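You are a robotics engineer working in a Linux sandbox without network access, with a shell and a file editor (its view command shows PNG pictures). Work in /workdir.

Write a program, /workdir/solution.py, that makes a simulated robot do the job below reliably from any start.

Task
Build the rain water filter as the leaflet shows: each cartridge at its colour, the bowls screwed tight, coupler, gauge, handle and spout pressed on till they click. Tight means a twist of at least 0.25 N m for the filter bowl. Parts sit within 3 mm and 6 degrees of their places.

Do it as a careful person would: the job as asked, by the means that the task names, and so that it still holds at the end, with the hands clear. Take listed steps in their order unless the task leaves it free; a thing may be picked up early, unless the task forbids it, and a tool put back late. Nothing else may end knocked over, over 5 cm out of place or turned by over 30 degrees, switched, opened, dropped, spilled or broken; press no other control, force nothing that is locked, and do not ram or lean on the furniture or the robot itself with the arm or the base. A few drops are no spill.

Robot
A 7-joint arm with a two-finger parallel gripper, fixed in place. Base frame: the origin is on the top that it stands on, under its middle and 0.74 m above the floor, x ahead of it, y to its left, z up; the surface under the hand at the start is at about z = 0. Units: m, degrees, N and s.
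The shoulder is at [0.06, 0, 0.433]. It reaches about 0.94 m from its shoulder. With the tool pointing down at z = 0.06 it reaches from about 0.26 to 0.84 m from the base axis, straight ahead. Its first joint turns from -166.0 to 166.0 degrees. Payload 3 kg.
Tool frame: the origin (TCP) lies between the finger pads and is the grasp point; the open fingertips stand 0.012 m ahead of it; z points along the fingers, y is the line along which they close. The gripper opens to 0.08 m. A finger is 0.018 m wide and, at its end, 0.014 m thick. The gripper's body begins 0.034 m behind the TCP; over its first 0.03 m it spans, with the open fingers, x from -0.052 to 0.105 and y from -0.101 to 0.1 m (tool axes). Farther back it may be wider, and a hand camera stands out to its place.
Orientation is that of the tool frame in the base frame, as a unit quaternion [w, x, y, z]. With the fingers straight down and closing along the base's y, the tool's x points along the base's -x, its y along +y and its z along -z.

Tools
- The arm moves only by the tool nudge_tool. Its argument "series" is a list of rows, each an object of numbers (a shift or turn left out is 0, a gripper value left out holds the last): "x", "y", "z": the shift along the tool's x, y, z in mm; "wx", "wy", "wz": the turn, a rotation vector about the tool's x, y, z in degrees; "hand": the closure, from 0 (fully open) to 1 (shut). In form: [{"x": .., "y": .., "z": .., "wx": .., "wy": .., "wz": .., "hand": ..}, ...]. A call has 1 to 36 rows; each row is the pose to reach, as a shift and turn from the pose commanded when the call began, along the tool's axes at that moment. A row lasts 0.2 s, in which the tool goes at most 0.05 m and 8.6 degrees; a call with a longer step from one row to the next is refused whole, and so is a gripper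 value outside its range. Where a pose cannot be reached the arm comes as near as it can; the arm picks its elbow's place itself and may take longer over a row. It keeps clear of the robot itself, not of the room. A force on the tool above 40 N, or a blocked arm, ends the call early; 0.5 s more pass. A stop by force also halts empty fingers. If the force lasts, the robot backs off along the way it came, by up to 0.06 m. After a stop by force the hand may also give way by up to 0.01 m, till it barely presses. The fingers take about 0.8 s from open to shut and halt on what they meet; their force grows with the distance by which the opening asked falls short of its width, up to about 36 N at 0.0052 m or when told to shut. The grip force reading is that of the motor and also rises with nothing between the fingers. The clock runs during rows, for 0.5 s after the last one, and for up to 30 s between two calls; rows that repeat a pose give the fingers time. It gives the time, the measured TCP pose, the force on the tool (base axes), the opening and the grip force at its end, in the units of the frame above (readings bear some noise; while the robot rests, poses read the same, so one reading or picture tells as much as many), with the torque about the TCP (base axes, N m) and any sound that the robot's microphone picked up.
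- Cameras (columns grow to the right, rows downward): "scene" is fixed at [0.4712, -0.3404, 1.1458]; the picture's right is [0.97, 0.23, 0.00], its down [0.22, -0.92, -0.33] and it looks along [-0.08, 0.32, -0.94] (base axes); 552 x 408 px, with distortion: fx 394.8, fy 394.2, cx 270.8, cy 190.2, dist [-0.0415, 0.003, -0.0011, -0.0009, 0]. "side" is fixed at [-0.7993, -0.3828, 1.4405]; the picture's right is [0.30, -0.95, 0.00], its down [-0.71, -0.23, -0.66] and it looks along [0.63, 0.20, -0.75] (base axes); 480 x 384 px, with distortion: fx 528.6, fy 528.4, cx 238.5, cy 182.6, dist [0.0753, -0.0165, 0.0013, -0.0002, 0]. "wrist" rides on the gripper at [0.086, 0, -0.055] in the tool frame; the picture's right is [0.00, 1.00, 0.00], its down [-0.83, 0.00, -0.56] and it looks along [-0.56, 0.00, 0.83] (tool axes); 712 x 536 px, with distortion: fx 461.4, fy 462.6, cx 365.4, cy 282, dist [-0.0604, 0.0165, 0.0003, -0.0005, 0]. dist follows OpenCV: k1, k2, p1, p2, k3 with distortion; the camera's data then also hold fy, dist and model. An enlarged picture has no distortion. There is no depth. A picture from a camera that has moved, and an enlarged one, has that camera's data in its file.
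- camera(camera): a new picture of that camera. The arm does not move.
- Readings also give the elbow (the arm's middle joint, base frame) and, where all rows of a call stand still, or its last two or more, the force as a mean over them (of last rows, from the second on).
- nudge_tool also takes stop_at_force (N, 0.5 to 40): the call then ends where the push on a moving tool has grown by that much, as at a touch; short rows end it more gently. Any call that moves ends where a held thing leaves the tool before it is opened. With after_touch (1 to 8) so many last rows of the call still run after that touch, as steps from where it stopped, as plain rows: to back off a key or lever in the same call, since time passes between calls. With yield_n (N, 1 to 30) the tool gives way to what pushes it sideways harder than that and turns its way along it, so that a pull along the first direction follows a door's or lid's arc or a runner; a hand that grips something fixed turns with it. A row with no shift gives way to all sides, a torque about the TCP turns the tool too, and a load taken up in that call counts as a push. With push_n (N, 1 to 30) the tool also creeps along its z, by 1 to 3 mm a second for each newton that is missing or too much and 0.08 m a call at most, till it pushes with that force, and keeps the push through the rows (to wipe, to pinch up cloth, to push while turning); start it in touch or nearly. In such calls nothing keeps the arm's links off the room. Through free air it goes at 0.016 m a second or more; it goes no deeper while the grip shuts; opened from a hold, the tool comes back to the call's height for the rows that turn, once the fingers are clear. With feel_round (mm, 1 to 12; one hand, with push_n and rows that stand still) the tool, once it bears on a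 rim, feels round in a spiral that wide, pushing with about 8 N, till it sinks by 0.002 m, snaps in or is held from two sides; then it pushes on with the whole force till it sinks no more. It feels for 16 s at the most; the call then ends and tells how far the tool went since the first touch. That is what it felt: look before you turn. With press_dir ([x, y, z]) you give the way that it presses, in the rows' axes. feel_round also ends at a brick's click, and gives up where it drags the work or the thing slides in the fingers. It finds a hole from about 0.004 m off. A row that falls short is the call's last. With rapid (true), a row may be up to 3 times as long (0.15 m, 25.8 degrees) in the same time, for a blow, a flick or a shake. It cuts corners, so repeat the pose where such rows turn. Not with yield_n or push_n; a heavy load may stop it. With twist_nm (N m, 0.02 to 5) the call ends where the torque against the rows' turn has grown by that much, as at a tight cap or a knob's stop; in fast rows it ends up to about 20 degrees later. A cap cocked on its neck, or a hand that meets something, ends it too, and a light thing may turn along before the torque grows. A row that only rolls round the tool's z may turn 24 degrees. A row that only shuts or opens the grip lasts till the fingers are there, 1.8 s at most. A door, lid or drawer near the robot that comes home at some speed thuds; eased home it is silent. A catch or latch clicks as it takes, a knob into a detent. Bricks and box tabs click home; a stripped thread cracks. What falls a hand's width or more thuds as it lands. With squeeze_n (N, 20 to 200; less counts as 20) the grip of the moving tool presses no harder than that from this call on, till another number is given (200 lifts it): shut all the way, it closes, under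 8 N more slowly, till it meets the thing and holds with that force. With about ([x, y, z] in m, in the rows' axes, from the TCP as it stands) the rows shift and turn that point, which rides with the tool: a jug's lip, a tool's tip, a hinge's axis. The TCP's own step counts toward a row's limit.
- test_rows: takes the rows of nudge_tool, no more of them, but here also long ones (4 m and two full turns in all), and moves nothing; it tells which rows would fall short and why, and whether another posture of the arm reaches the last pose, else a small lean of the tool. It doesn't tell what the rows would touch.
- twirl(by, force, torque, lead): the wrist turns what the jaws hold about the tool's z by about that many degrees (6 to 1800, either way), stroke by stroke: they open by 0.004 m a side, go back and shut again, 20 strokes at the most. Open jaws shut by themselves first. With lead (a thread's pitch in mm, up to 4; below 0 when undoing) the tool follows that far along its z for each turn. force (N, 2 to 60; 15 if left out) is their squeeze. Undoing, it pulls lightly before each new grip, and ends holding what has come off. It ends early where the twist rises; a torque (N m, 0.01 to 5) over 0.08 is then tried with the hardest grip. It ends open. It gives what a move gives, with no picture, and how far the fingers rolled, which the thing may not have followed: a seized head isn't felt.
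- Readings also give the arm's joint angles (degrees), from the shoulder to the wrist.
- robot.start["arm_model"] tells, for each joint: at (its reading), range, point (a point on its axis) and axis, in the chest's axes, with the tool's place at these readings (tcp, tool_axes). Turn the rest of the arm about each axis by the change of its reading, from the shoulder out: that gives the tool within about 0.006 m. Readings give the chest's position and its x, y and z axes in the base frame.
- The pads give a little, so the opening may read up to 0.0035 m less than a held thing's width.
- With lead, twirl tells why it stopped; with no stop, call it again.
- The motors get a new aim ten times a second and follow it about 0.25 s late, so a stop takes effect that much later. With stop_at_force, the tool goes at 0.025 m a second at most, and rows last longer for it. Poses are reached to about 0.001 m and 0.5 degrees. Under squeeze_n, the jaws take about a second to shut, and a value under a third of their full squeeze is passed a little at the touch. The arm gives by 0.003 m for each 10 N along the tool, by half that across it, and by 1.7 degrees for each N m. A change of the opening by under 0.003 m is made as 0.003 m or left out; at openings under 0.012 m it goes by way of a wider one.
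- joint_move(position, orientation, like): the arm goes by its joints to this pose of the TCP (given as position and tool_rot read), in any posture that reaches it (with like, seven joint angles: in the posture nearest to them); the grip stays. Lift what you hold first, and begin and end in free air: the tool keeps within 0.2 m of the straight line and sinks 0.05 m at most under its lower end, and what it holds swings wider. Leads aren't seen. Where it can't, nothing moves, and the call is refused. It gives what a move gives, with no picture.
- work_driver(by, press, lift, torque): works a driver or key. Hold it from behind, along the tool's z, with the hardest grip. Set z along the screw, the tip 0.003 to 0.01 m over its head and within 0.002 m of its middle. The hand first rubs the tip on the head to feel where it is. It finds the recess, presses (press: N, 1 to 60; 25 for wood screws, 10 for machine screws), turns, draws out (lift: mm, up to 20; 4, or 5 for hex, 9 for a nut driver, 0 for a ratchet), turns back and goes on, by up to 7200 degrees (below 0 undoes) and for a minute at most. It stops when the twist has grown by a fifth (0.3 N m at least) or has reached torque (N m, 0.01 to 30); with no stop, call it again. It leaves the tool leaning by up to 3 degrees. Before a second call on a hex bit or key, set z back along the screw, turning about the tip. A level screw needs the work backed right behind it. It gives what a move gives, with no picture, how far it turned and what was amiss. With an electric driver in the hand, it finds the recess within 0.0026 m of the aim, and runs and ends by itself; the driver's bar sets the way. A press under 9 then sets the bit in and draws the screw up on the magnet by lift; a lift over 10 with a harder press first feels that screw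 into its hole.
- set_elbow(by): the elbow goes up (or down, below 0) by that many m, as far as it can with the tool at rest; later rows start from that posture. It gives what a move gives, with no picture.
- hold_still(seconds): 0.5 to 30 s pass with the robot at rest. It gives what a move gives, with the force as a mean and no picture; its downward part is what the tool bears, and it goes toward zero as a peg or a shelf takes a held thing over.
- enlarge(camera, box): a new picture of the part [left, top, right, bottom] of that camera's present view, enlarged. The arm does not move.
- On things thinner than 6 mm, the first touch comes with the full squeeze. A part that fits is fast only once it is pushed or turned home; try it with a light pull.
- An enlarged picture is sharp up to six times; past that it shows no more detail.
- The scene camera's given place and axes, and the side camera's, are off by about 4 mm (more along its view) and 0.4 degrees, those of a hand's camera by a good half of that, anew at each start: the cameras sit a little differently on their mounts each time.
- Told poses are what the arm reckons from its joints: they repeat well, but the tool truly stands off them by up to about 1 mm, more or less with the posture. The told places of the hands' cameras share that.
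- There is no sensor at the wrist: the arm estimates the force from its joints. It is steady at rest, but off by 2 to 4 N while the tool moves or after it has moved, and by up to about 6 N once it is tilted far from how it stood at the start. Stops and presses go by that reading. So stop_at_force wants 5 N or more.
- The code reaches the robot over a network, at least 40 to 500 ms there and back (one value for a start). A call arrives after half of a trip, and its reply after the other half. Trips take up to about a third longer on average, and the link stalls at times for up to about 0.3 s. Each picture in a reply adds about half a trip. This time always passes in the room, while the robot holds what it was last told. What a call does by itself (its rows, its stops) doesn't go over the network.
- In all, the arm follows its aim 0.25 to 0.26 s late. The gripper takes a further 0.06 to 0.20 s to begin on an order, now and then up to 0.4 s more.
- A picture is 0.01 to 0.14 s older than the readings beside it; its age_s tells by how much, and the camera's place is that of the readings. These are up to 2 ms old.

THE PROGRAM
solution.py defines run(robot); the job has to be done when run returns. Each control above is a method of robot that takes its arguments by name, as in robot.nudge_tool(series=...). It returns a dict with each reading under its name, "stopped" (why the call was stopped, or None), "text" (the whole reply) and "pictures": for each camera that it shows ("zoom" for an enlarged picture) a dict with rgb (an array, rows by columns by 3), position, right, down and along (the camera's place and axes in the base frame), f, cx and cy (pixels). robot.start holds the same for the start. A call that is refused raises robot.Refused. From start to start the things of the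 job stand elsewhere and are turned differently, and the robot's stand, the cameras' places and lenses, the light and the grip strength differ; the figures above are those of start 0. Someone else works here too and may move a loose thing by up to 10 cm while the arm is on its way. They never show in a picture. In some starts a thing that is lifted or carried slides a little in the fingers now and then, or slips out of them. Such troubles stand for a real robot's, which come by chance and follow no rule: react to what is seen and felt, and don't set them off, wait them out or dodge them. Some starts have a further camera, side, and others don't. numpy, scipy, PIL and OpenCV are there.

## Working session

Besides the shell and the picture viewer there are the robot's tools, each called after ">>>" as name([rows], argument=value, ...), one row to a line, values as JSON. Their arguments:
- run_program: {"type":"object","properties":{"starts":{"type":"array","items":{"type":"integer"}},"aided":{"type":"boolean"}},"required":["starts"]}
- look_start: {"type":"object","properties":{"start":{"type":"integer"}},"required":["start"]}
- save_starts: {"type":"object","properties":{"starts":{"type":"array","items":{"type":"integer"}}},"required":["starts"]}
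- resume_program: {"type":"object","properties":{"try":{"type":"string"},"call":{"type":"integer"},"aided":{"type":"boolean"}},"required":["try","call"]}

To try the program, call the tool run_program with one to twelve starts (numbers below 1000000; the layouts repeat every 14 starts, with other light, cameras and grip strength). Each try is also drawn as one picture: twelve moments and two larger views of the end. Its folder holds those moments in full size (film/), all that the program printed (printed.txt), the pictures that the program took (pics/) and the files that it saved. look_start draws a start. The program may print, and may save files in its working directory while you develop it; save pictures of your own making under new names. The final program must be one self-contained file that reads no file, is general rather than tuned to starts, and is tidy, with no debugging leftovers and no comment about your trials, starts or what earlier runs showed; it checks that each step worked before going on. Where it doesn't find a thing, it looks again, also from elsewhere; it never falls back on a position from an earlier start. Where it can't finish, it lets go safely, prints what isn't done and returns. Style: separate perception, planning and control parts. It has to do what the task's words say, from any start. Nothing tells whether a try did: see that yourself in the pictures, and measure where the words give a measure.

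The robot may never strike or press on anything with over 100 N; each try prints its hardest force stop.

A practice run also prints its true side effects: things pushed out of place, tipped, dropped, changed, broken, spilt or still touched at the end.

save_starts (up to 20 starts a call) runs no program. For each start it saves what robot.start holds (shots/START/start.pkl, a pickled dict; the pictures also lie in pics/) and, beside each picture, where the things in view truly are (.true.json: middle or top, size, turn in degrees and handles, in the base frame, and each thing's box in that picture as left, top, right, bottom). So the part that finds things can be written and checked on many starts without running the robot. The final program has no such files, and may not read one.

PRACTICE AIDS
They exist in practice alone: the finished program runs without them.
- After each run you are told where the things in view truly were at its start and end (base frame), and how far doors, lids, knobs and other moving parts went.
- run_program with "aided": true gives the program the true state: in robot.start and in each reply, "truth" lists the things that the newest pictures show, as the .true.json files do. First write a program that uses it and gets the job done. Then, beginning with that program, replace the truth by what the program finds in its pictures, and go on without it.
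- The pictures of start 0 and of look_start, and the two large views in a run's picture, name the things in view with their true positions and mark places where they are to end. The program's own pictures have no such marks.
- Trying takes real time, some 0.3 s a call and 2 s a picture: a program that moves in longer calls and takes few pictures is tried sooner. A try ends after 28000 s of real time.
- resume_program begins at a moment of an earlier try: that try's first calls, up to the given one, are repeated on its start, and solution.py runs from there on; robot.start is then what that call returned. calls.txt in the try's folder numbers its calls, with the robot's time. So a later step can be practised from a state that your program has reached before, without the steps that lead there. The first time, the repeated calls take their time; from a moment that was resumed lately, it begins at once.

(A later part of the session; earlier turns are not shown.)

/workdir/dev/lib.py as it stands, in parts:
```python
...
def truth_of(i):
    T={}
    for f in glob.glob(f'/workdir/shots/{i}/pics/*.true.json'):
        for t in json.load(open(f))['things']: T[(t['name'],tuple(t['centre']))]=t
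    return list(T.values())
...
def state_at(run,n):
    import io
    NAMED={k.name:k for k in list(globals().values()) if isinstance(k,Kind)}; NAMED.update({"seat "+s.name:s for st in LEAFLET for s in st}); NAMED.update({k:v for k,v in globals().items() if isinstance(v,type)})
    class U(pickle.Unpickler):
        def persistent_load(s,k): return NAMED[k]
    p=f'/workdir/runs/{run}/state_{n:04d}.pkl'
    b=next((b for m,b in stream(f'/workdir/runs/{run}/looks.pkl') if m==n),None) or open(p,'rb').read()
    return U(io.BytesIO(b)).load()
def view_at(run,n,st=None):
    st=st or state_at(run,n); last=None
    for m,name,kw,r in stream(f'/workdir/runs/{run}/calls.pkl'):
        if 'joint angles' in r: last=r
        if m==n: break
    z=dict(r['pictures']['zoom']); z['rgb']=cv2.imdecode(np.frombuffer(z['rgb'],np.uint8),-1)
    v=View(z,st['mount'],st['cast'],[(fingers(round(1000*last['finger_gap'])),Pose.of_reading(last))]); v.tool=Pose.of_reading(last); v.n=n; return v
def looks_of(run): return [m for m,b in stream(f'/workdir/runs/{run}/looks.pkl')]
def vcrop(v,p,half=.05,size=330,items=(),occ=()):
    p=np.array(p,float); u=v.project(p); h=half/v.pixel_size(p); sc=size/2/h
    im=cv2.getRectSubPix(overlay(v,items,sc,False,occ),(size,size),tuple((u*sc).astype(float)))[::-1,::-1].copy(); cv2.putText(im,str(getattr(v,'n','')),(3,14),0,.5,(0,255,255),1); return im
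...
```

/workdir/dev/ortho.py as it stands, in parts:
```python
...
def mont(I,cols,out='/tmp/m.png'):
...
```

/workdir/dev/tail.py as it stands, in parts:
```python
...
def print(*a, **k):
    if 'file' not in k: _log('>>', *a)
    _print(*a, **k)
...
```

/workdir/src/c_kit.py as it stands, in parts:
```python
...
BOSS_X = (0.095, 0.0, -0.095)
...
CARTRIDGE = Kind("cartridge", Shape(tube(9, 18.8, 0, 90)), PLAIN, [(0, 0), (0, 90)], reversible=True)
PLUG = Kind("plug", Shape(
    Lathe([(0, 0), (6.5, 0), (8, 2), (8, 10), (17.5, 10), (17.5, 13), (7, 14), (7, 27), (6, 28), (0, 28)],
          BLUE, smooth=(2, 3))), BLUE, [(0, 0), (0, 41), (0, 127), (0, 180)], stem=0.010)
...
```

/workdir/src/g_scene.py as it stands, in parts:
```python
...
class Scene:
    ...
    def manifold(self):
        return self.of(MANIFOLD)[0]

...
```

```bash
cd /workdir; sed -n 158,288p runs/037_start45/log.txt | cut -c1-220; cat dev/lib.py | head -120
```

```text
 337  714 ===== plug 3 [752 MB]
 343  729 enter cost 2.9 tilt 15 w 35 pitch 15 p [ 238. -136.   15.] q [ -35.   21.  -13.  147. -159.  -28. -181.]
 344  730 find_again plug [ 237.3 -135.6    0.4] d [-0.1  0.   0.1] tilt 0
 346  734 find_again plug [ 237.7 -135.4   -0.1] d [ 0.4  0.2 -0.5] tilt 0
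 348  736 shut gap 33.5 force 29.2
 358  756 enter cost 4.9 tilt 15 w 35 pitch 15 p [216.  25. 152.] q [ -19.    9.   45.  161.  157.  -29. -177.]
 359  758 fit_held plug 0.72 d [-0.7  0.2 -0.1] [-0.2  0.2 -0.1]
 359  758 correction cartridge [ 1.11  0.72 -0.81] [ 0.08 -0.29  0.  ]
 361  763 fit_held plug 0.74 d [0.7 0.1 0.3] [-0.   0.1 -0. ]
 361  763 correction cartridge [ 1.55  1.48 -1.37] [-0.43  0.29 -0.  ]
 363  766 nudge_tool STOP stopped in row 10: the force on the tool changed by as much as was ask None F [1.0, 1.7, 2.5] p [0.2175, 0.0264, 0.1623]
 365  769 press limit 10.0 load [ 2.2  1.  10.3] over floor 3.2
 367  788 fit_held plug 0.74 d [-0.2 -0.  -0.4] [0.1 0.1 0. ]
 368  791 >> plug 3: it does not go in
 369  793 ===== plug 3 [752 MB]
 371  795 enter cost 4.9 tilt 15 w 35 pitch 15 p [216.  25. 152.] q [ -21.    8.   47.  162.  157.  -29. -177.]
 372  796 fit_held plug 0.73 d [-0.4 -0.2  0.1] [ 0.1 -0.1  0. ]
 372  796 correction cartridge [ 0.64  0.39 -0.94] [-0.07 -0.24 -0.  ]
 374  803 fit_held plug 0.76 d [ 0.2  0.5 -0.3] [-0.1  0.1 -0. ]
 374  803 correction cartridge [ 0.41  0.37 -1.06] [ 0.16 -0.27  0.  ]
 376  807 nudge_tool STOP stopped in row 10: the force on the tool changed by as much as was ask None F [1.5, 1.7, 2.4] p [0.2164, 0.0252, 0.1624]
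 378  810 press limit 10.0 load [ 2.8  1.3 10.6] over floor 3.4
 380  830 fit_held plug 0.77 d [ 0.3 -0.   0.1] [ 0.  0. -0.]
 381  832 >> plug 3: it does not go in
 382  835 ===== plug 3 [752 MB]
 384  837 enter cost 4.9 tilt 15 w 35 pitch 15 p [216.  25. 152.] q [ -20.    8.   46.  162.  157.  -29. -177.]
 385  839 fit_held plug 0.74 d [-1.  -0.3  0.3] [ 0.1 -0.2  0. ]
 385  839 correction cartridge [ 0.04  1.06 -1.1 ] [-0.14 -0.11  0.  ]
 387  843 fit_held plug 0.74 d [ 0.7  0.3 -0.2] [-0.1  0.2 -0. ]
 387  843 correction cartridge [ 0.11  1.3  -1.38] [-0.16  0.02 -0.  ]
 389  848 nudge_tool STOP stopped in row 10: the force on the tool changed by as much as was ask None F [-0.6, 0.6, 1.8] p [0.2156, 0.0258, 0.1622]
 391  851 press limit 10.0 load [-0.7  0.  12.3] over floor 3.5
 393  872 fit_held plug 0.78 d [-0.1 -0.2 -0.1] [-0.1  0.  -0. ]
 394  875 >> plug 3: it does not go in
 395  878 ===== plug 3 [752 MB]
 396  879 refused joint_move it found no way there; nothing moved
 399  884 refused joint_move it found no way there; nothing moved
 404  890 enter cost 0.3 tilt 14 w 35 pitch 14 p [ 540. -140.   14.] q [-39.  26.  20. 129.   1.  38.  39.]
 405  892 fit_held plug 0.70 d [-0.2  0.2  0.4] [ 0.  -0.2  0. ]
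 407  900 fit_held plug 0.74 d [ 0.5 -0.2 -0.1] [ 0.1 -0.2  0. ]
 409  906 nudge_tool STOP stopped in row 18: the force on the tool changed by as much as was ask None F [2.9, 1.4, 0.8] p [0.5399, -0.1404, 0.0142]
 414  922 enter cost 1.1 tilt 45 w 35 pitch 45 p [ 541. -144.   16.] q [-32.  35.   5. 112.  31.  69.  27.]
 415  924 find_again plug [ 539.9 -140.7    0.6] d [-0.1 -0.7  0.6] tilt 0
 417  927 find_again plug [ 540.2 -140.5    0.4] d [ 0.3  0.3 -0.3] tilt 0
 419  930 shut gap 33.8 force 29.1
 428  949 enter cost 3.5 tilt 45 w 35 pitch 45 p [218.  22. 154.] q [ 96.  89. -90. 166.  67. 129. -33.]
 429  951 fit_held plug 0.81 d [-0.   0.5  0.3] [0.2 0.  0.3]
 429  951 correction cartridge [0. 0. 0.] [0. 0. 0.]
 431  957 fit_held plug 0.79 d [-0.2  0.   0.3] [-0.1  0.1 -0.1]
 431  957 correction cartridge [0. 0. 0.] [0. 0. 0.]
 433  961 nudge_tool STOP stopped in row 12: the force on the tool changed by as much as was ask None F [0.8, 1.9, 2.7] p [0.2182, 0.0207, 0.163]
 435  964 press limit 10.0 load [-1.7 -0.1 11.9] over floor 0.7
 437  984 fit_held plug 0.80 d [ 0.3 -0.1 -0.3] [0.  0.1 0. ]
 439  988 >> plug 3: it does not go in
 440  992 ===== plug 3 [752 MB]
 445 1000 enter cost 3.5 tilt 45 w 35 pitch 45 p [219.  28. 154.] q [ 25. -15.  -0. 171. -15.  68.  -9.]
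 446 1002 fit_held plug 0.82 d [-0.7 -0.1 -0.3] [ 0.1 -0.4  0.1]
 446 1002 correction cartridge [0. 0. 0.] [0. 0. 0.]
 448 1008 fit_held plug 0.84 d [ 0.5 -0.1  0.2] [0.1 0.2 0.1]
 448 1008 correction cartridge [-0.41  0.33  0.02] [-0.13  0.06  0.  ]
 450 1013 nudge_tool STOP stopped in row 12: the force on the tool changed by as much as was ask None F [0.5, 1.8, 3.4] p [0.2182, 0.0281, 0.1632]
 453 1017 press limit 10.0 load [-1.8  0.4 11. ] over floor 1.3
 455 1037 fit_held plug 0.82 d [-0.2 -0.  -0. ] [-0.   0.  -0.1]
 456 1040 >> plug 3: it does not go in
 457 1044 ===== plug 2 [752 MB]
 459 1046 enter cost 2.1 tilt 45 w 35 pitch 45 p [219. 122. 154.] q [ 56.  -7. -16. 161.  -5.  70.  -1.]
 460 1048 fit_held plug 0.77 d [-0.2 -0.1 -0.1] [ 0.  -0.2  0. ]
 460 1048 correction cartridge [0. 0. 0.] [0. 0. 0.]
 462 1054 fit_held plug 0.80 d [-0.3  0.1 -0.1] [0.1 0.  0.1]
 462 1054 correction cartridge [0. 0. 0.] [0. 0. 0.]
 464 1059 nudge_tool STOP stopped in row 13: the force on the tool changed by as much as was ask None F [0.9, 1.0, 3.6] p [0.2184, 0.1224, 0.1631]
 466 1061 press limit 10.0 load [-1.7 -0.5 12.3] over floor 0.9
 468 1082 fit_held plug 0.78 d [ 0.1 -0.2  0.4] [-0.   0.1 -0.1]
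 471 1087 >> plug 2: it does not go in
 472 1091 ===== plug 2 [752 MB]
 477 1099 enter cost 1.1 tilt 45 w 35 pitch 45 p [ 542. -144.   17.] q [-24.  38.  -2. 106.  26.  77.  19.]
 478 1101 fit_held plug 0.81 d [ 0.2  0.4 -0.1] [-0.  -0.1  0. ]
 480 1108 fit_held plug 0.79 d [ 0.4  0.1 -0.3] [ 0.  -0.2  0. ]
 482 1113 nudge_tool STOP stopped in row 20: the force on the tool changed by as much as was ask None F [2.2, 3.3, 1.9] p [0.5421, -0.1444, 0.0158]
 488 1123 enter cost 0.4 tilt 30 w 14 pitch 30 p [ 412. -222.   30.] q [-30.  22.   0. 132. -11.  56.  -9.]
 489 1124 find_again plug [ 407.  -221.     0.5] d [-0.1  0.   0.4] tilt 0
 491 1127 find_again plug [ 407.2 -220.9    0.8] d [0.2 0.1 0.3] tilt 0
 493 1130 shut gap 13.0 force 29.1
 498 1141 enter cost 1.8 tilt 30 w 14 pitch 30 p [219. 123. 168.] q [ 35. -22.   6. 171.  -1.  61.  -5.]
 499 1143 fit_held plug 0.69 d [-0.8  0.4  0. ] [-0.3 -0.2 -0.1]
 499 1143 correction cartridge [-0.86  0.85  0.37] [-0.04 -0.17  0.  ]
 501 1149 fit_held plug 0.71 d [-0.3  0.   0.4] [0.1 0.  0.1]
 501 1149 correction cartridge [-0.87  1.07 -0.09] [ 0.   -0.24 -0.  ]
 503 1156 nudge_tool STOP stopped in row 19: the force on the tool changed by as much as was ask None F [0.7, 0.1, 3.0] p [0.2175, 0.1235, 0.1721]
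 509 1168 press limit 30.0 load [-0.3 -0.4 28.8] over floor 4.1
 514 1178 correction manifold [ 0.25  0.15 -0.17] [-0.05  0.01  0.05]
 514 1179 height_at plug -1.1
 514 1179 ===== plug 1 [752 MB]
 518 1185 enter cost 0.4 tilt 30 w 14 pitch 30 p [ 544. -142.   30.] q [-17.  33.  -1. 112.   7.  65.   7.]
 519 1187 find_again plug [ 540.1 -140.2    0.4] d [ 0.1 -0.2  0.4] tilt 0
 521 1190 find_again plug [ 540.1 -140.1    0.4] d [ 0.   0.1 -0. ] tilt 0
 523 1193 shut gap 13.0 force 28.9
 528 1203 enter cost 0.4 tilt 30 w 14 pitch 30 p [220. 217. 168.] q [ 50. -11.  -1. 160.  10.  60.  11.]
 529 1205 fit_held plug 0.67 d [-0.9 -0.4  0.4] [ 0.9 -0.2  0.5]
 529 1205 correction cartridge [-0.64 -0.06  0.51] [-0.13 -0.29  0.  ]
 531 1210 fit_held plug 0.69 d [-0.3  0.3  0.1] [-0.1 -0.2 -0. ]
 531 1210 correction cartridge [-0.29  0.19 -0.44] [-0.08 -0.49  0.  ]
 533 1216 nudge_tool STOP stopped in row 18: the force on the tool changed by as much as was ask None F [1.7, 1.7, 3.5] p [0.2195, 0.217, 0.1725]
 540 1228 press limit 30.0 load [-0.7 -1.3 33.1] over floor 3.9
 545 1237 correction manifold [0.49 0.15 0.05] [-0.09 -0.01  0.04]
 545 1238 height_at plug 0.1
 545 1238 ===== plug 3 [752 MB]
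 550 1250 enter cost 0.9 tilt 45 w 35 pitch 45 p [ 366. -347.   16.] q [-41.  37.  -6. 108.   1.  81.  -5.]
 551 1251 find_again plug [ 363.5 -344.3    0.6] d [ 0.4 -0.3  0.4] tilt 0
 553 1255 find_again plug [ 363.6 -344.1    0.6] d [ 0.1  0.2 -0.1] tilt 0
 555 1257 shut gap 33.8 force 28.9
 564 1275 enter cost 3.5 tilt 45 w 35 pitch 45 p [218.  22. 154.] q [ 96.  89. -90. 166.  67. 129. -33.]
 565 1277 fit_held plug 0.80 d [-0.8  0.5  1.1] [0.1 0.7 0.2]
 565 1277 correction cartridge [0. 0. 0.] [0. 0. 0.]
 567 1283 fit_held plug 0.84 d [ 0.6  0.1 -0.3] [-0.2  0.2 -0.1]
 567 1283 correction cartridge [-0.37  0.08 -0.03] [ 0.04  0.02 -0.  ]
 569 1288 nudge_tool STOP stopped in row 14: the force on the tool changed by as much as was ask None F [4.4, 2.0, 2.9] p [0.2176, 0.0214, 0.1631]
 572 1292 press limit 10.0 load [ 2.3  0.3 11.5] over floor 0.5
 574 1314 fit_held plug 0.83 d [-0.1 -0.   0.3] [ 0.1 -0.   0.1]
 578 1323 press limit 30.0 load [ 4.4 -1.5 33.3] over floor 13.8
 579 1324 press limit 36.0 load [ 4.5 -1.6 33.6] over floor 13.8
 584 1335 correction manifold [ 0.15 -0.11 -0.12] [-0.11 -0.    0.07]
 584 1335 height_at plug 6.3
 586 1341 enter cost 1.3 tilt 45 w 35 pitch 45 p [222.  25. 163.] q [   7.  -16.   -2.  168.    3.   74. -177.]
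 587 1342 correction cartridge [-4.   -0.58  1.06] [ 0.8  -0.21 -0.  ]
 589 1346 shut gap 33.5 force 28.7
 594 1356 nudge_tool STOP stopped in row 3: the force on the tool passed its limit at 40 N (the  None F [3.3, 1.5, 6.3] p [0.2188, 0.0236, 0.1631]
 599 1366 press limit 36.0 load [ 2.  -2.8 35.9] over floor 8.7
 604 1375 correction manifold [0. 0. 0.] [0. 0. 0.]
 604 1375 height_at plug 3.1
 604 1375 ===== bowl 3 [752 MB]
import pickle,glob,time,json,sys
for _f in sorted(glob.glob('/workdir/src/*.py'))+['/workdir/dev/ortho.py']: exec(compile(open(_f).read(),_f,'exec'))
np.set_printoptions(suppress=True,linewidth=200,precision=4)
def undistorted(p):
    if 'dist' not in p or not np.any(p['dist']): return p
    K=np.array([[p['f'],0,p['cx']],[0,p.get('fy',p['f']),p['cy']],[0,0,1]]); q=dict(p); q['rgb']=cv2.undistort(p['rgb'],K,np.array(p['dist'],float)); q.pop('dist'); return q
def truth_of(i):
    T={}
    for f in glob.glob(f'/workdir/shots/{i}/pics/*.true.json'):
        for t in json.load(open(f))['things']: T[(t['name'],tuple(t['centre']))]=t
    return list(T.values())
PAL=np.array([(200,200,200),(255,220,150),(255,60,0),(0,200,0),(0,0,255),(0,220,255),(60,140,200),(30,40,70)],float)
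def paint_pic(v): return (np.einsum('khw,kc->hwc',v.paints/255.,PAL)).astype(np.uint8)
def sweep_of(i):
    d=glob.glob(f'/workdir/runs/0[12][09]_start{14+i}/calls.pkl')[0]; C=pickle.load(open(d,'rb')); out=[]; last=None
    for n,kw,r in C:
        if n=='enlarge':
            if kw['camera']=='wrist': out.append((r['pictures']['zoom'],last))
        else: last=r
    return out
def sweep_views(i,**kw): return [View(p,hand=[(fingers(80),Pose.of_reading(r)),(HAND_BODY,Pose.of_reading(r))][:1],**kw) for p,r in sweep_of(i)]
HAND_BODY=None
KINDS={k.name:k for k in globals().copy().values() if isinstance(k,Kind)}
def furn(i):
    cast,tab,T=pickle.load(open('/tmp/furn.pkl','rb'))[i]
    return sweep_views(i,cast=cast),tab,[Thing(KINDS[n],Pose(p,R)) for n,p,R in T]
def furn2(i):
    cast,tab,T,m=pickle.load(open('/tmp/furn2.pkl','rb'))[i]
    return sweep_views(i,cast=cast,mount=Pose(*m)),tab,[Thing(KINDS[n],Pose(p,R)) for n,p,R in T]
def crops(V,p,half=.08,size=260,items=(),n=3):
    out=[]
    for v in sorted(V,key=lambda v:np.linalg.norm(v.project(p)-v.size/2)):
        u=v.project(p)
        if not v.contains(u) or not v.visible(p[None])[0]: continue
        h=half/v.pixel_size(p); sc=size/2/h; im=overlay(v,items,sc,False)
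        out.append(cv2.getRectSubPix(im,(size,size),tuple((u*sc).astype(float)))[::-1,::-1])
    return out[:n]
def scene_of(i):
    tab,T=pickle.load(open(f'/workdir/dev/scene{i}.pkl','rb')); S=Scene(); S.table=tab; S.things=[Thing(KINDS[n],Pose(p,R),n in('stand','manifold')) for n,p,R in T]; return S
TNAMES={'seal':'bowl seal','cartridge':'cartridge','plug':'plug','strainer':'strainer','bowl':'filter bowl','coupler':'coupler','gauge':'gauge','handle':'handle','spout':'spout'}
def true_scene(i):
    S=scene_of(i); TR=truth_of(i); old=S.things[5:]; S.things=S.things[:5]
    for k in PARTS:
        for t in [x for x in TR if x['name'].endswith(TNAMES[k.name])]:
            c=np.array(t['centre']); R=turn(Z,t['yaw'])
            if t['tilt']>5:
                o=min([x for x in old if x.kind is k],key=lambda x:np.linalg.norm(x.centre-c)); a=o.pose.axis*(1 if abs(angle_between(o.pose.axis,Z)-t['tilt'])<10 else -1)
                rest=min(k.rests,key=lambda r:abs(angle_between(r.axis,Z)-t['tilt'])); P=Pose(R=turn(Z,bearing(a)))@rest; P=P.shifted((c-P(k.shape.centre))*[1,1,0])
            else: P=Pose([c[0],c[1],t['foot_top_z'][0]],R)
            if k is not SPOUT: S.things.append(Thing(k,P)); S.things[-1].name=t['name']
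        if len(S.of(k))<PARTS[k] and k is not SPOUT: S.things+=[x for x in old if x.kind is k]
    for t in S.things[:5]: t.pose.p[2]=0
    g=S.of(GAUGE)[0].pose; H=Pose([*g.p[:2],0],g.R); S.of(HOLDER)[0].pose=H; S.things.append(Thing(SPOUT,H@Pose([.062,.062,.007])))
    return S
def seats_of(M):
    out=[(SEAL,M@Pose([x,0,.04])) for x in BOSS_X]+[(CARTRIDGE,M@Pose([x,0,.058])) for x in BOSS_X]+[(PLUG,M@Pose([x,0,.138])) for x in BOSS_X]+[(BOWL,M@Pose([x,0,.045])) for x in BOSS_X]
    return out+[(STRAINER,M@Pose([*INLET,.062])),(COUPLER,M@Pose([*INLET,.05])),(GAUGE,M@Pose([*GAUGE_PORT,.042],turn(Z,180))),(SPOUT,M@Pose([*SPOUT_PORT,.044],turn(Z,90))),(HANDLE,M@Pose([*TAP_STEM,.052]))]
def stream(path):
    f=open(path,'rb')
    while True:
        try: yield pickle.load(f)
        except EOFError: return
def pic_of(run,n):
    for m,name,kw,r in stream(f'/workdir/runs/{run}/calls.pkl'):
        if m==n:
            z=dict(r['pictures']['zoom']); z['rgb']=cv2.imdecode(np.frombuffer(z['rgb'],np.uint8),-1); return z
def crop_at(run,n,p,half=.05,size=400,items=()):
    v=View(pic_of(run,n),Pose(),(0.05,-0.005)); p=np.array(p,float); u=v.project(p); h=half/v.pixel_size(p); sc=size/2/h
    im=cv2.getRectSubPix(overlay(v,items,sc,False),(size,size),tuple((u*sc).astype(float)))[::-1,::-1].copy(); cv2.putText(im,str(n),(3,14),0,.5,(0,255,255),1); return im
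def state_at(run,n):
    import io
    NAMED={k.name:k for k in list(globals().values()) if isinstance(k,Kind)}; NAMED.update({"seat "+s.name:s for st in LEAFLET for s in st}); NAMED.update({k:v for k,v in globals().items() if isinstance(v,type)})
    class U(pickle.Unpickler):
        def persistent_load(s,k): return NAMED[k]
    p=f'/workdir/runs/{run}/state_{n:04d}.pkl'
    b=next((b for m,b in stream(f'/workdir/runs/{run}/looks.pkl') if m==n),None) or open(p,'rb').read()
    return U(io.BytesIO(b)).load()
def view_at(run,n,st=None):
    st=st or state_at(run,n); last=None
    for m,name,kw,r in stream(f'/workdir/runs/{run}/calls.pkl'):
        if 'joint angles' in r: last=r
        if m==n: break
    z=dict(r['pictures']['zoom']); z['rgb']=cv2.imdecode(np.frombuffer(z['rgb'],np.uint8),-1)
    v=View(z,st['mount'],st['cast'],[(fingers(round(1000*last['finger_gap'])),Pose.of_reading(last))]); v.tool=Pose.of_reading(last); v.n=n; return v
def looks_of(run): return [m for m,b in stream(f'/workdir/runs/{run}/looks.pkl')]
def vcrop(v,p,half=.05,size=330,items=(),occ=()):
    p=np.array(p,float); u=v.project(p); h=half/v.pixel_size(p); sc=size/2/h
    im=cv2.getRectSubPix(overlay(v,items,sc,False,occ),(size,size),tuple((u*sc).astype(float)))[::-1,::-1].copy(); cv2.putText(im,str(getattr(v,'n','')),(3,14),0,.5,(0,255,255),1); return im
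def show(run,ns,kind,half=.06,size=380,cols=4,pt=None):
    ims=[]; V={}; last=None
    for m,name,kw,r in stream(f'/workdir/runs/{run}/calls.pkl'):
        if 'joint angles' in r: last=r
        if m in ns: V[m]=(r,last)
    for n in ns:
        st=state_at(run,n); r,last=V[n]; z=dict(r['pictures']['zoom']); z['rgb']=cv2.imdecode(np.frombuffer(z['rgb'],np.uint8),-1)
        v=View(z,st['mount'],st['cast'],[(fingers(round(1000*last['finger_gap'])),Pose.of_reading(last))]); v.n=n; tool=Pose.of_reading(last)
        if half is None: im=cv2.resize(overlay(v,[t.body for t in st['scene'].things if t.kind is kind],1,False),(size,size*536//712))[::-1,::-1].copy(); cv2.putText(im,str(n),(3,14),0,.5,(0,255,255),1); ims.append(im); continue
        T=st['scene'].of(kind); g=st['held'] if st['held'] is not None and st['held'].kind is kind else min(T,key=lambda t:np.linalg.norm((t.centre-tool.p)[:2]))
        ims.append(vcrop(v,g.centre if pt is None else pt,half=half,size=size,items=[g.body]))
    mont(ims,cols)
```

```bash
cd /workdir; ls runs/037_start45 | head -30; cat > /tmp/a.py <<'E'
exec(open('/workdir/dev/lib.py').read())
L=looks_of('037_start45'); print([n for n in L if 350<n<610])
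for t in truth_of(3):
    if 'manifold' in t['name']: print(t['name'],t['centre'],t['yaw'])
st=state_at('037_start45',361); M=st['scene'].manifold.pose; print(M.p,[M((x,0,0)) for x in BOSS_X])
ns=[359,361,367,374,380,431,437,448,455,567,574,584]
ims=[]
for n in ns:
    st=state_at('037_start45',n); v=view_at('037_start45',n,st)
    c=M((-0.095,0,0.148))
    its=[t.body for t in st['scene'].things if t.kind in(CARTRIDGE,PLUG) and np.linalg.norm((t.centre-c)[:2])<0.03]
    ims.append(vcrop(v,c,0.04,380,its))
mont(ims,4)
E
python /tmp/a.py
```

```text
calls.pkl
calls.txt
film
film.png
log.txt
looks.pkl
pics
printed.txt
solution.py
state_0000.pkl
state_0052.pkl
state_0069.pkl
state_0098.pkl
state_0138.pkl
state_0196.pkl
state_0211.pkl
state_0263.pkl
state_0289.pkl
state_0314.pkl
state_0337.pkl
state_0369.pkl
state_0382.pkl
state_0395.pkl
state_0440.pkl
state_0457.pkl
state_0472.pkl
state_0514.pkl
state_0545.pkl
state_0604.pkl
state_0740.pkl
[359, 361, 367, 372, 374, 380, 385, 387, 393, 405, 407, 415, 417, 429, 431, 437, 446, 448, 455, 460, 462, 468, 478, 480, 489, 491, 499, 501, 514, 519, 521, 529, 531, 545, 551, 553, 565, 567, 574, 584, 587, 604, 609]
[ 0.2153  0.1197 -0.    ] [array([ 0.2153,  0.2147, -0.    ]), array([ 0.2153,  0.1197, -0.    ]), array([ 0.2153,  0.0247, -0.    ])]
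```

View /tmp/m.png

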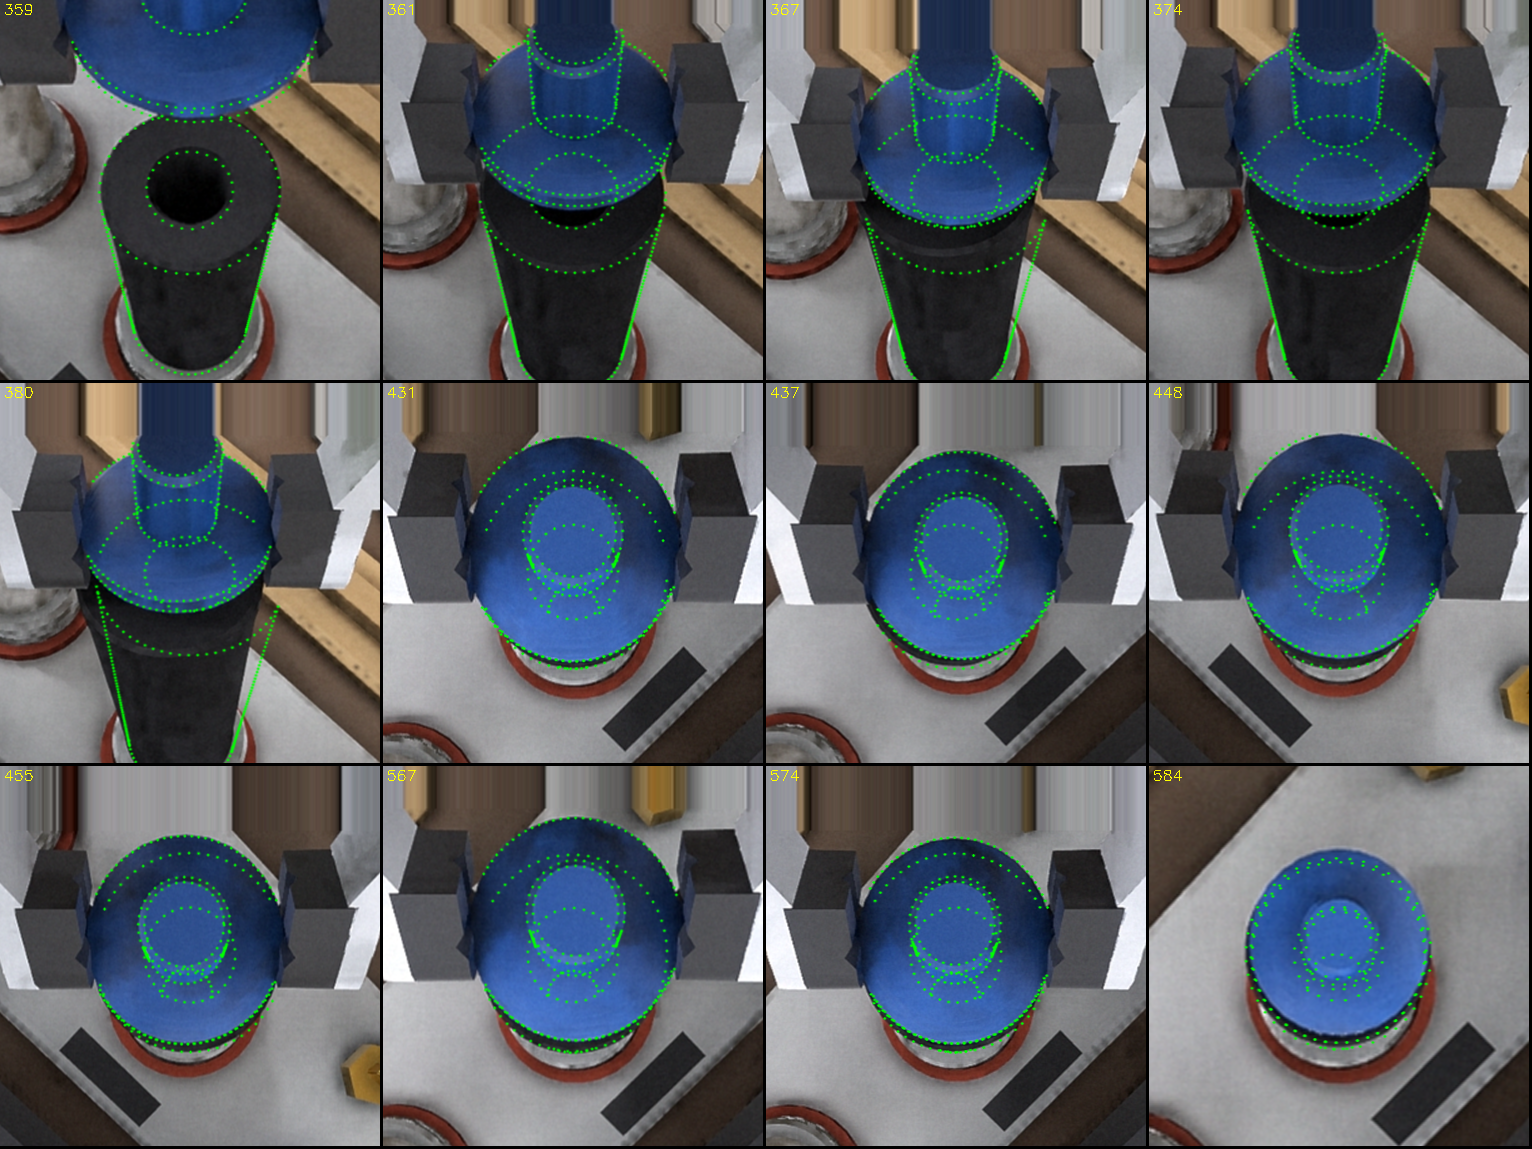

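```bash
cd /workdir; sed -n 1,330p src/h_plan.py
```

```text
# ======================================================================================
# Planning: free space, grasps, postures and routes
# ======================================================================================

class Space:
    """The tops of all things as height maps, grown sideways by a few margins."""

    CELL, CORNER, CELLS = 0.002, np.array([-0.6, -1.2]), (1200, 1000)
    MARGINS = np.array([0.002, 0.004, 0.008, 0.014, 0.024, 0.036])

    def __init__(self, scene, but=()):
        heights = np.zeros(self.CELLS, np.float32)
        if scene.table is not None:  # far beyond the table's edge, anything may stand
            heights[:] = 2.0
            cv2.fillConvexPoly(heights, np.int32(self.cells(scene.table)[::-1]).T, 0.0)
            cv2.circle(heights, self.cells(np.zeros(3))[::-1], int(0.64 / self.CELL), 0.0, -1)
        cv2.circle(heights, self.cells(POLE)[::-1], int(0.05 / self.CELL), 2.0, -1)
        for thing in scene.things:
            if thing not in but:
                points = thing.pose(thing.kind.shape.points(0.0014))
                np.maximum.at(heights, self.cells(points), points[:, 2].astype(np.float32))
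        self.maps = []
        for growth in np.diff(self.MARGINS, prepend=0):
            size = 2 * round(growth / self.CELL) + 1
            heights = cv2.dilate(heights, cv2.getStructuringElement(cv2.MORPH_ELLIPSE, (size, size)))
            self.maps.append(heights)

    def cells(self, points):
        return tuple(np.clip((points[..., axis] - float(self.CORNER[axis])) / self.CELL + 0.5, 0,
                             self.CELLS[1 - axis] - 1).astype(np.int32) for axis in (1, 0))

    def sunk(self, points, level):
        """How deep the deepest of some points (..., n, 3) lies in the things, grown by a margin."""
        return (self.maps[level][self.cells(points)] - points[..., 2]).max(-1)

    def room(self, points, above=1.0):
        """The greatest margin that sets of points (m, n, 3) keep sideways, and a share of it above things."""
        rows, columns = self.cells(points)
        cells, heights = rows * self.CELLS[1] + columns, points[..., 2]
        room, free = np.zeros(len(points)), np.arange(len(points))
        for tops, margin in zip(self.maps, self.MARGINS):
            free = free[(heights[free] - tops.take(cells[free])).min(1) > above * margin]
            room[free] = margin
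        return room


def placed(points, R, p):
    """Points (n, 3) at each of many poses: (m, n, 3)."""
    return np.float32(points) @ np.float32(R).transpose(0, 2, 1) + np.float32(p)[:, None]


def stacked(poses):
    return np.array([pose.R for pose in poses]), np.array([pose.p for pose in poses])


def narrowness(room, least, weight):
    """A cost that grows as the room shrinks, and is infinite below the least."""
    return np.where(room < least, np.inf, weight / np.maximum(room, least) - weight / Space.MARGINS[-1])


class Grasp:
    """A way to hold or touch a part: the tool's pose in the part's frame, and the width between the fingers.

    The slack is how far the fingertips may reach below the tops of things that they are meant to touch at a seat.
    """

    def __init__(self, pose, width, cost=0.0, opening=None, slack=0.0, carries=True, by_rim=False):
        self.pose, self.width, self.cost, self.slack, self.carries = pose, width, cost, slack, carries
        self.opening = min(round(0.008 + 1.1 * width, 3), JAW_RANGE) if opening is None else opening
        self.pitch = angle_between(pose.axis, -Z)
        self.by_rim = by_rim  # the fingertips may meet the seat before the part is home

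    def moved_to(self, pose):
        return Grasp(pose, self.width, self.cost, self.opening, self.slack, by_rim=self.by_rim)

    def in_line_with(self, other, kind):
        """This grasp, in the frame of that twin of the part in which it is most like another."""
        return self.moved_to(kind.nearest(self.pose.inverse(), other.pose.inverse()).inverse())


def tips_at(point, pitch):
    """The tool's pose, pitched from straight down, that has the lowest edge of its fingertips at a point."""
    R = turn(Y, 180 + pitch)
    return Pose(point - R @ (-0.009 * np.sign(pitch), 0, FINGER_TIP), R)


# A seal is taken by its wall, so that it stays round, and pressed down by two fingers astride the boss.
SEAL_GRASPS = [Grasp(tips_at(np.array([0.003 * np.sign(pitch), side * 0.027, 0]), pitch), 0.0046, abs(pitch) / 15, slack=0.022)
               for side in (-1, 1) for pitch in (0, -15, 15)]
SEAL_PRESSES = [Grasp(tips_at(0.0045 * Z, pitch), 0.052, opening=0.052, slack=0.022, carries=False)
                for pitch in range(-45, 46, 15)]
BOWL_TURNS = [Grasp(Pose(0.113 * Z, turn(Y, 180 + pitch)), 0.0586, abs(pitch) / 20, opening=0.068, carries=False)
              for pitch in range(-45, 46, 15)]
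PICK_SLACK = 0.003
RAKE_ABOVE, RAKE_BELOW = 0.006, 0.012  # where the coupler's mouth is, from the top of a part, as it comes and as it draws
RAKE_PLAY = 0.004  # how far the part lags behind in the coupler's bore


def pinches(kind, start, end, width, R):
    """(cost, pose) for the tool axes R, with a grip's line between the pads and the hand clear of the part."""
    line = np.linspace(start, end, 15) / 1000
    length, found = np.linalg.norm(line[-1] - line[0]), []
    for back in (0.0, 0.003, 0.006, 0.010):
        x, _, z = np.moveaxis((line - line[:, None]) @ R + back * Z, -1, 0)
        pinched = length * ((np.abs(x) < 0.008) & (z > -0.005) & (z < FINGER_TIP)).mean(1)
        costs = 1 - pinched / min(length, 0.016) + 20 * np.linalg.norm(line - line.mean(0), axis=1) + 25 * back
        for index in np.argsort(costs + 9 * (pinched < min(0.006, 0.6 * length)))[:8]:
            pose = Pose(line[index], R).ahead(-back)
            tips = pose(fingers(round(width + 1.5)).points(0.003))
            if (pinched[index] >= min(0.006, 0.6 * length) and kind.shape.distance(pose(HAND.points(0.008))).min() > 0.003
                    and kind.shape.distance(np.concatenate([tips, tips - 0.0012 * Z])).min() > 0.0003):
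                found.append((costs[index] + 4.0 * (kind is SPOUT and foot_hidden(kind, pose, width)), pose))
                break
    return found


def foot_hidden(kind, tool, width):
    """Whether the hand's camera would see next to nothing of the lower end of a part that is held from a pose."""
    points, normals, _ = kind.shape.surface(0.004)
    camera = tool @ CAMERA
    points = points[(points[:, 2] < 0.045) & (((camera.p - points) * normals).sum(1) > 0)]
    seen = (np.abs(unit(points - camera.p) @ camera.R[:, 1]) < 0.47) & ~kind.shape.hides(points, camera.p)
    back = tool.inverse()
    return (seen & ~fingers(round(width)).hides(back(points), back(camera.p))).sum() < 0.4 * len(points) - 1


@functools.cache
def grasps(kind):
    """The grasps of a part: its grips at every pitch at which the hand stays clear of it."""
    if kind is SEAL:
        return SEAL_GRASPS
    found = []
    for (start, end, width, closings, grip_cost), pitch in itertools.product(GRIPS[kind], range(-165, 181, 15)):
        for closing in closings[:1 if kind.round else None]:
            for cost, pose in pinches(kind, start, end, width, turn(Z, closing) @ turn(Y, 180 + pitch)):
                found += [Grasp(Pose(R=turn(Z, other - closing)) @ pose, width / 1000, grip_cost + cost,
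                                by_rim=end[2] - start[2] < 4)
                          for other in (closings if kind.round else [closing])]
    return found


def sag(kind):
    """How far a part may slide down in the fingers while it is carried."""
    return min(0.5 * kind.shape.size, 0.035)


def swivelled(kind, pose):
    """A pose, turned about its axis by the least that keeps the part off the arm's foot."""
    poses = (pose @ Pose(R=turn(Z, angle)) for angle in sorted(range(-45, 46, 5), key=abs))
    return next((other for other in poses
                 if np.linalg.norm(other(kind.shape.points(0.004)) - FOOT, axis=1).min() > FOOT_RADIUS + 0.007), pose)


class Station:
    """A tool pose among the things, with ways down to it from a posture in free air.

    The empty hand comes by way of the pose aside, a hand that holds the part by way of the pose above.
    The work is what the tool does there: further poses that it goes through.
    """

    def __init__(self, grasp, pose, back=0.0, rise=0.0, work=()):
        self.grasp, self.pose, self.back, self.rise, self.work = grasp, pose, back, rise, list(work)
        self.tool = pose @ grasp.pose
        self.aside, self.above = self.tool.ahead(-back), self.tool.shifted(Z * rise)
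        self.top = self.aside.shifted(Z * rise)
        self.posture, self.cost = None, np.inf

    def at(self, pose, grasp=None):
        """The same station for the part at another pose."""
        station = Station(grasp or self.grasp, pose, self.back, self.rise)
        station.posture = self.posture
        return station


class Transfer:
    """One pick and one place of a part with the same grasp."""

    def __init__(self, pick, place):
        self.pick, self.place = pick, place
        self.cost = pick.grasp.cost + pick.cost + place.cost


class Options:
    """The tool poses of some grasps (rows) at some poses of a part (columns), with their costs as far as known.

    The moves are those that the tool is to make from there, as transforms of the base frame.
    """

    def __init__(self, planner, some_grasps, poses, wanted=True, moves=(), slack=np.inf):
        self.planner, self.grasps, self.poses, self.moves = planner, some_grasps, poses, moves
        (grasp_R, grasp_p), (part_R, part_p) = stacked([grasp.pose for grasp in some_grasps]), stacked(poses)
        self.R, self.p = part_R @ grasp_R[:, None], np.einsum("pij,gj->gpi", part_R, grasp_p) + part_p
        openings = np.array([grasp.opening for grasp in some_grasps])
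        self.hand_costs = np.zeros(self.p.shape[:2]) + np.where(wanted, 0.0, np.inf).reshape(-1, 1)
        slack = min(some_grasps[0].slack, slack)
        for move, opening in itertools.product([Pose(), *moves], np.unique(openings)):
            some = (openings == opening)[:, None] & (self.hand_costs < np.inf)
            costs = planner.hand_costs(move.R @ self.R[some], move(self.p[some]), opening, slack)
            self.hand_costs[some] = np.maximum(self.hand_costs[some], costs)
        self.costs, self.stations = self.hand_costs.copy(), {}

    def best(self, row):
        """The cheapest station of a grasp if that is settled; else one more of them is worked out."""
        cell = row, self.costs[row].argmin()
        if cell in self.stations:
            return self.stations[cell]
        station = self.stations[cell] = self.planner.station(self.grasps[row], self.poses[cell[1]], self.moves)
        alike = ((self.R * self.R[cell]).sum((2, 3)) > 2.9) & (np.linalg.norm(self.p - self.p[cell], axis=-1) < 0.03)
        self.costs[alike] = np.maximum(self.costs, self.hand_costs + 0.9 * min(station.cost, 4.0))[alike]
        station.cost += self.hand_costs[cell]
        for known, other in self.stations.items():
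            self.costs[known] = other.cost
        return None


def cheapest(options, limit=14.0):
    """The stations, one from each set of options, that share a grasp and cost the least; or None."""
    own = np.array([grasp.cost for grasp in options[0].grasps])
    for _ in range(150):
        totals = own + sum(some.costs.min(1) for some in options)
        if totals.min() > limit:
            break
        stations = list(itertools.takewhile(bool, (some.best(totals.argmin()) for some in options)))
        if len(stations) == len(options):
            return stations
    return None


class Planner:
    """Chooses grasps, postures and routes in the scene as it is now. The part in question is no obstacle."""

    def __init__(self, arm, scene, part=None, shunned=(), ignored=None):
        self.arm, self.scene, self.part, self.space = arm, scene, part, Space(scene, (part, ignored))
        self.shunned = shunned  # postures that have failed
        self.random = scene.random
        self.free_air = 0.15 if scene.of(SPOUT) else 0.2  # no thing in an unknown place is this high
        ball = unit(np.array([v for v in itertools.product((-1, -0.4, 0, 0.4, 1), repeat=3) if max(map(abs, v)) == 1]))
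        self.ball = ball[ball[:, 2] < 0.1][::2]

    def arm_room(self, q, tool_points):
        """The room that the links keep from the things, and the wrist and points on the tool from the robot itself."""
        origins, rotations = self.arm.frames(q)
        middles = np.stack([origins[:, link] + rotations[:, link] @ np.array(middle) / 1000 for link, middle, _ in ARM_BALLS], 1)
        radii = np.array([radius for _, _, radius in ARM_BALLS]) / 1000
        room = self.space.room((middles[:, :, None] + radii[:, None, None] * self.ball).reshape(len(q), -1, 3))
        points = np.float32(np.hstack([placed(tool_points, rotations[:, -1], origins[:, -1]), middles[:, WRIST_BALLS]]))
        radii = np.concatenate([np.zeros(len(tool_points)), radii[WRIST_BALLS]])
        room = np.minimum(room, (np.linalg.norm(points - FOOT, axis=-1) - radii).min(1) - FOOT_RADIUS)
        shoulder, axle = origins[:, 0], 0.07 * rotations[:, 1, :, 2]
        for start, end, radius in ((shoulder - 0.25 * Z, shoulder, 0.06), (shoulder - axle, shoulder + axle, 0.058),
                                   (shoulder, origins[:, 2], 0.06)):
            arms, span = points - np.float32(start[:, None]), np.float32(end - start)[:, None]
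            share = np.clip((arms * span).sum(-1, keepdims=True) / (span * span).sum(-1, keepdims=True), 0, 1)
            room = np.minimum(room, (np.linalg.norm(arms - share * span, axis=-1) - radii).min(1) - radius - SELF_MARGIN)
        return room

    def posture_costs(self, q):
        """Low for an upright elbow, a plain wrist, and joints well inside their ranges."""
        margin = self.arm.margin(q)
        straight_wrist = np.maximum(1 - np.abs(q[:, 5]) / 20, 0) * np.abs(np.sin(np.radians(q[:, 4])))
        costs = ((np.abs(q[:, 2]) + np.abs(q[:, 4])) / 150 + np.maximum(12 - margin, 0) ** 2 / 60 + straight_wrist
                 + np.maximum(50 - q[:, 3], 0) ** 2 / 200 + np.maximum(-45 - q[:, 1], 0) / 20)
        for failed in self.shunned:
            costs += 2 * np.maximum(1 - np.abs(q - failed).max(1) / 40, 0)
        return np.where(margin > 2.5, costs, np.inf)

    def hand_costs(self, R, p, gap, slack=0.0):
        """What tilt and narrowness cost at tool poses; infinite where the hand does not fit."""
        costs = 1.2 * (1 + R[:, 2, 2]) + 0.006 * np.degrees(np.arccos(np.clip(-R[:, 2, 2], -1, 1))) + 3 * np.abs(R[:, 2, 1])
        wrist = np.linalg.norm(p - R[:, :, 2] * self.arm.FLANGE.p[2] - self.arm.shoulder, axis=1)
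        costs[(R[:, 2, 2] > 0.1) | (np.abs(R[:, 2, 1]) > 0.55) | (wrist > 0.8)] = np.inf
        jaws = fingers(round(1000 * gap))
        for points, lift, above, least, weight in ((HAND.points(0.04), 0.0, 0.7, 0.004, 0.0),
                                                   (jaws.points(0.004), slack, 0.0, 0.002, 0.005),
                                                   (HAND.points(0.008), 0.0, 0.7, 0.004, 0.005)):
            some = np.flatnonzero(costs < np.inf)
            for chunk in np.array_split(some, 1 + len(some) // 200):
                room = self.space.room(placed(points, R[chunk], p[chunk] + lift * Z), above)
                costs[chunk] += narrowness(room, least, weight)
        return costs

    def best_posture(self, way, extra=lambda q: 0.0, carried=np.zeros((0, 3))):
        """The posture at the first of some tool poses from which the arm follows them best, and its cost."""
        first = self.arm.postures(way[0], 4.0)
        costs = self.posture_costs(first)
        first = q = first[costs < np.inf]
        costs, traced = costs[costs < np.inf], [q]
        for pose in [pose for start, end in zip(way, way[1:]) for pose in start.line_to(end, 0.04, 12)]:
            q, there = self.arm.follow(q, pose)
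            costs = np.where(there & (np.abs(q - traced[-1]).max(1) < 30), np.maximum(costs, self.posture_costs(q)), np.inf)
            traced.append(q)
        costs = costs + extra(first)
        some = np.argsort(costs)[:min(24, np.isfinite(costs).sum())]
        if len(some) == 0:
            return None, np.inf
        room = self.arm_room(np.array(traced)[:, some].reshape(-1, 7), np.concatenate([HAND.points(0.04), carried]))
        costs = costs[some] + narrowness(room.reshape(-1, len(some)).min(0), 0.004, 0.008)
        return first[some[costs.argmin()]], costs.min()

    def station(self, grasp, pose, moves=()):
        """The station for a grasp of the part at a pose; its cost is infinite if there is no way to it."""
        shape, tool = self.part.kind.shape, pose @ grasp.pose
        hand = np.concatenate([fingers(round(1000 * grasp.opening)).points(0.003), HAND.points(0.008)])
        work = [move @ tool for move in moves]
        carried = np.concatenate([fingers(round(1000 * grasp.opening)).corners, grasp.pose.inverse()(shape.points(shape.size / 2))])
        for back in (0.0, 0.04) if len(self.arm.postures(tool, 4.0)) else ():
            aside = tool.ahead(-back)(hand)
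            sweep = np.concatenate([aside + Z * lift for lift in (0.004, 0.01, 0.02, 0.035, 0.05)])
            if not grasp.slack and (shape.distance(pose.inverse()(sweep)).min() < 0.0003 or self.space.sunk(aside, 0) > 0):
                continue
            part, lowest = pose(shape.points(0.008)), aside[:, 2].min()
            beneath = self.space.maps[2][self.space.cells(part)].max() if grasp.carries else 0.0
            least = max(0.05, 0.025 + part[:, 2].max() - lowest, 0.025 + beneath - part[:, 2].min())
            ample = max(least + grasp.carries * sag(self.part.kind), self.free_air - lowest, 0.08)
            for rise, cost in ((ample, 0.0), (least, 0.4)):
                station = Station(grasp, pose, back, min(rise, 0.17), work)
                way = [station.top, station.aside, tool] + (work or [station.above, station.top] * (back > 0))
                station.posture, station.cost = self.best_posture(way, lambda q: cost, carried)
                if station.cost < np.inf:
                    return station
        return Station(grasp, pose)

    def reach(self, some_grasps, poses, moves=()):
        """The cheapest station of one of some grasps at one of some poses of the part, or None."""
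        stations = cheapest([Options(self, some_grasps, poses, moves=moves)])
        return stations and stations[0]

    def transfer(self, start, goals, pitch=180.0, limit=14.0, moves=()):
        """The cheapest transfer of the part from a pose to one of some poses, or None."""
        some = [grasp for grasp in grasps(self.part.kind) if grasp.pitch <= pitch + 1]
```

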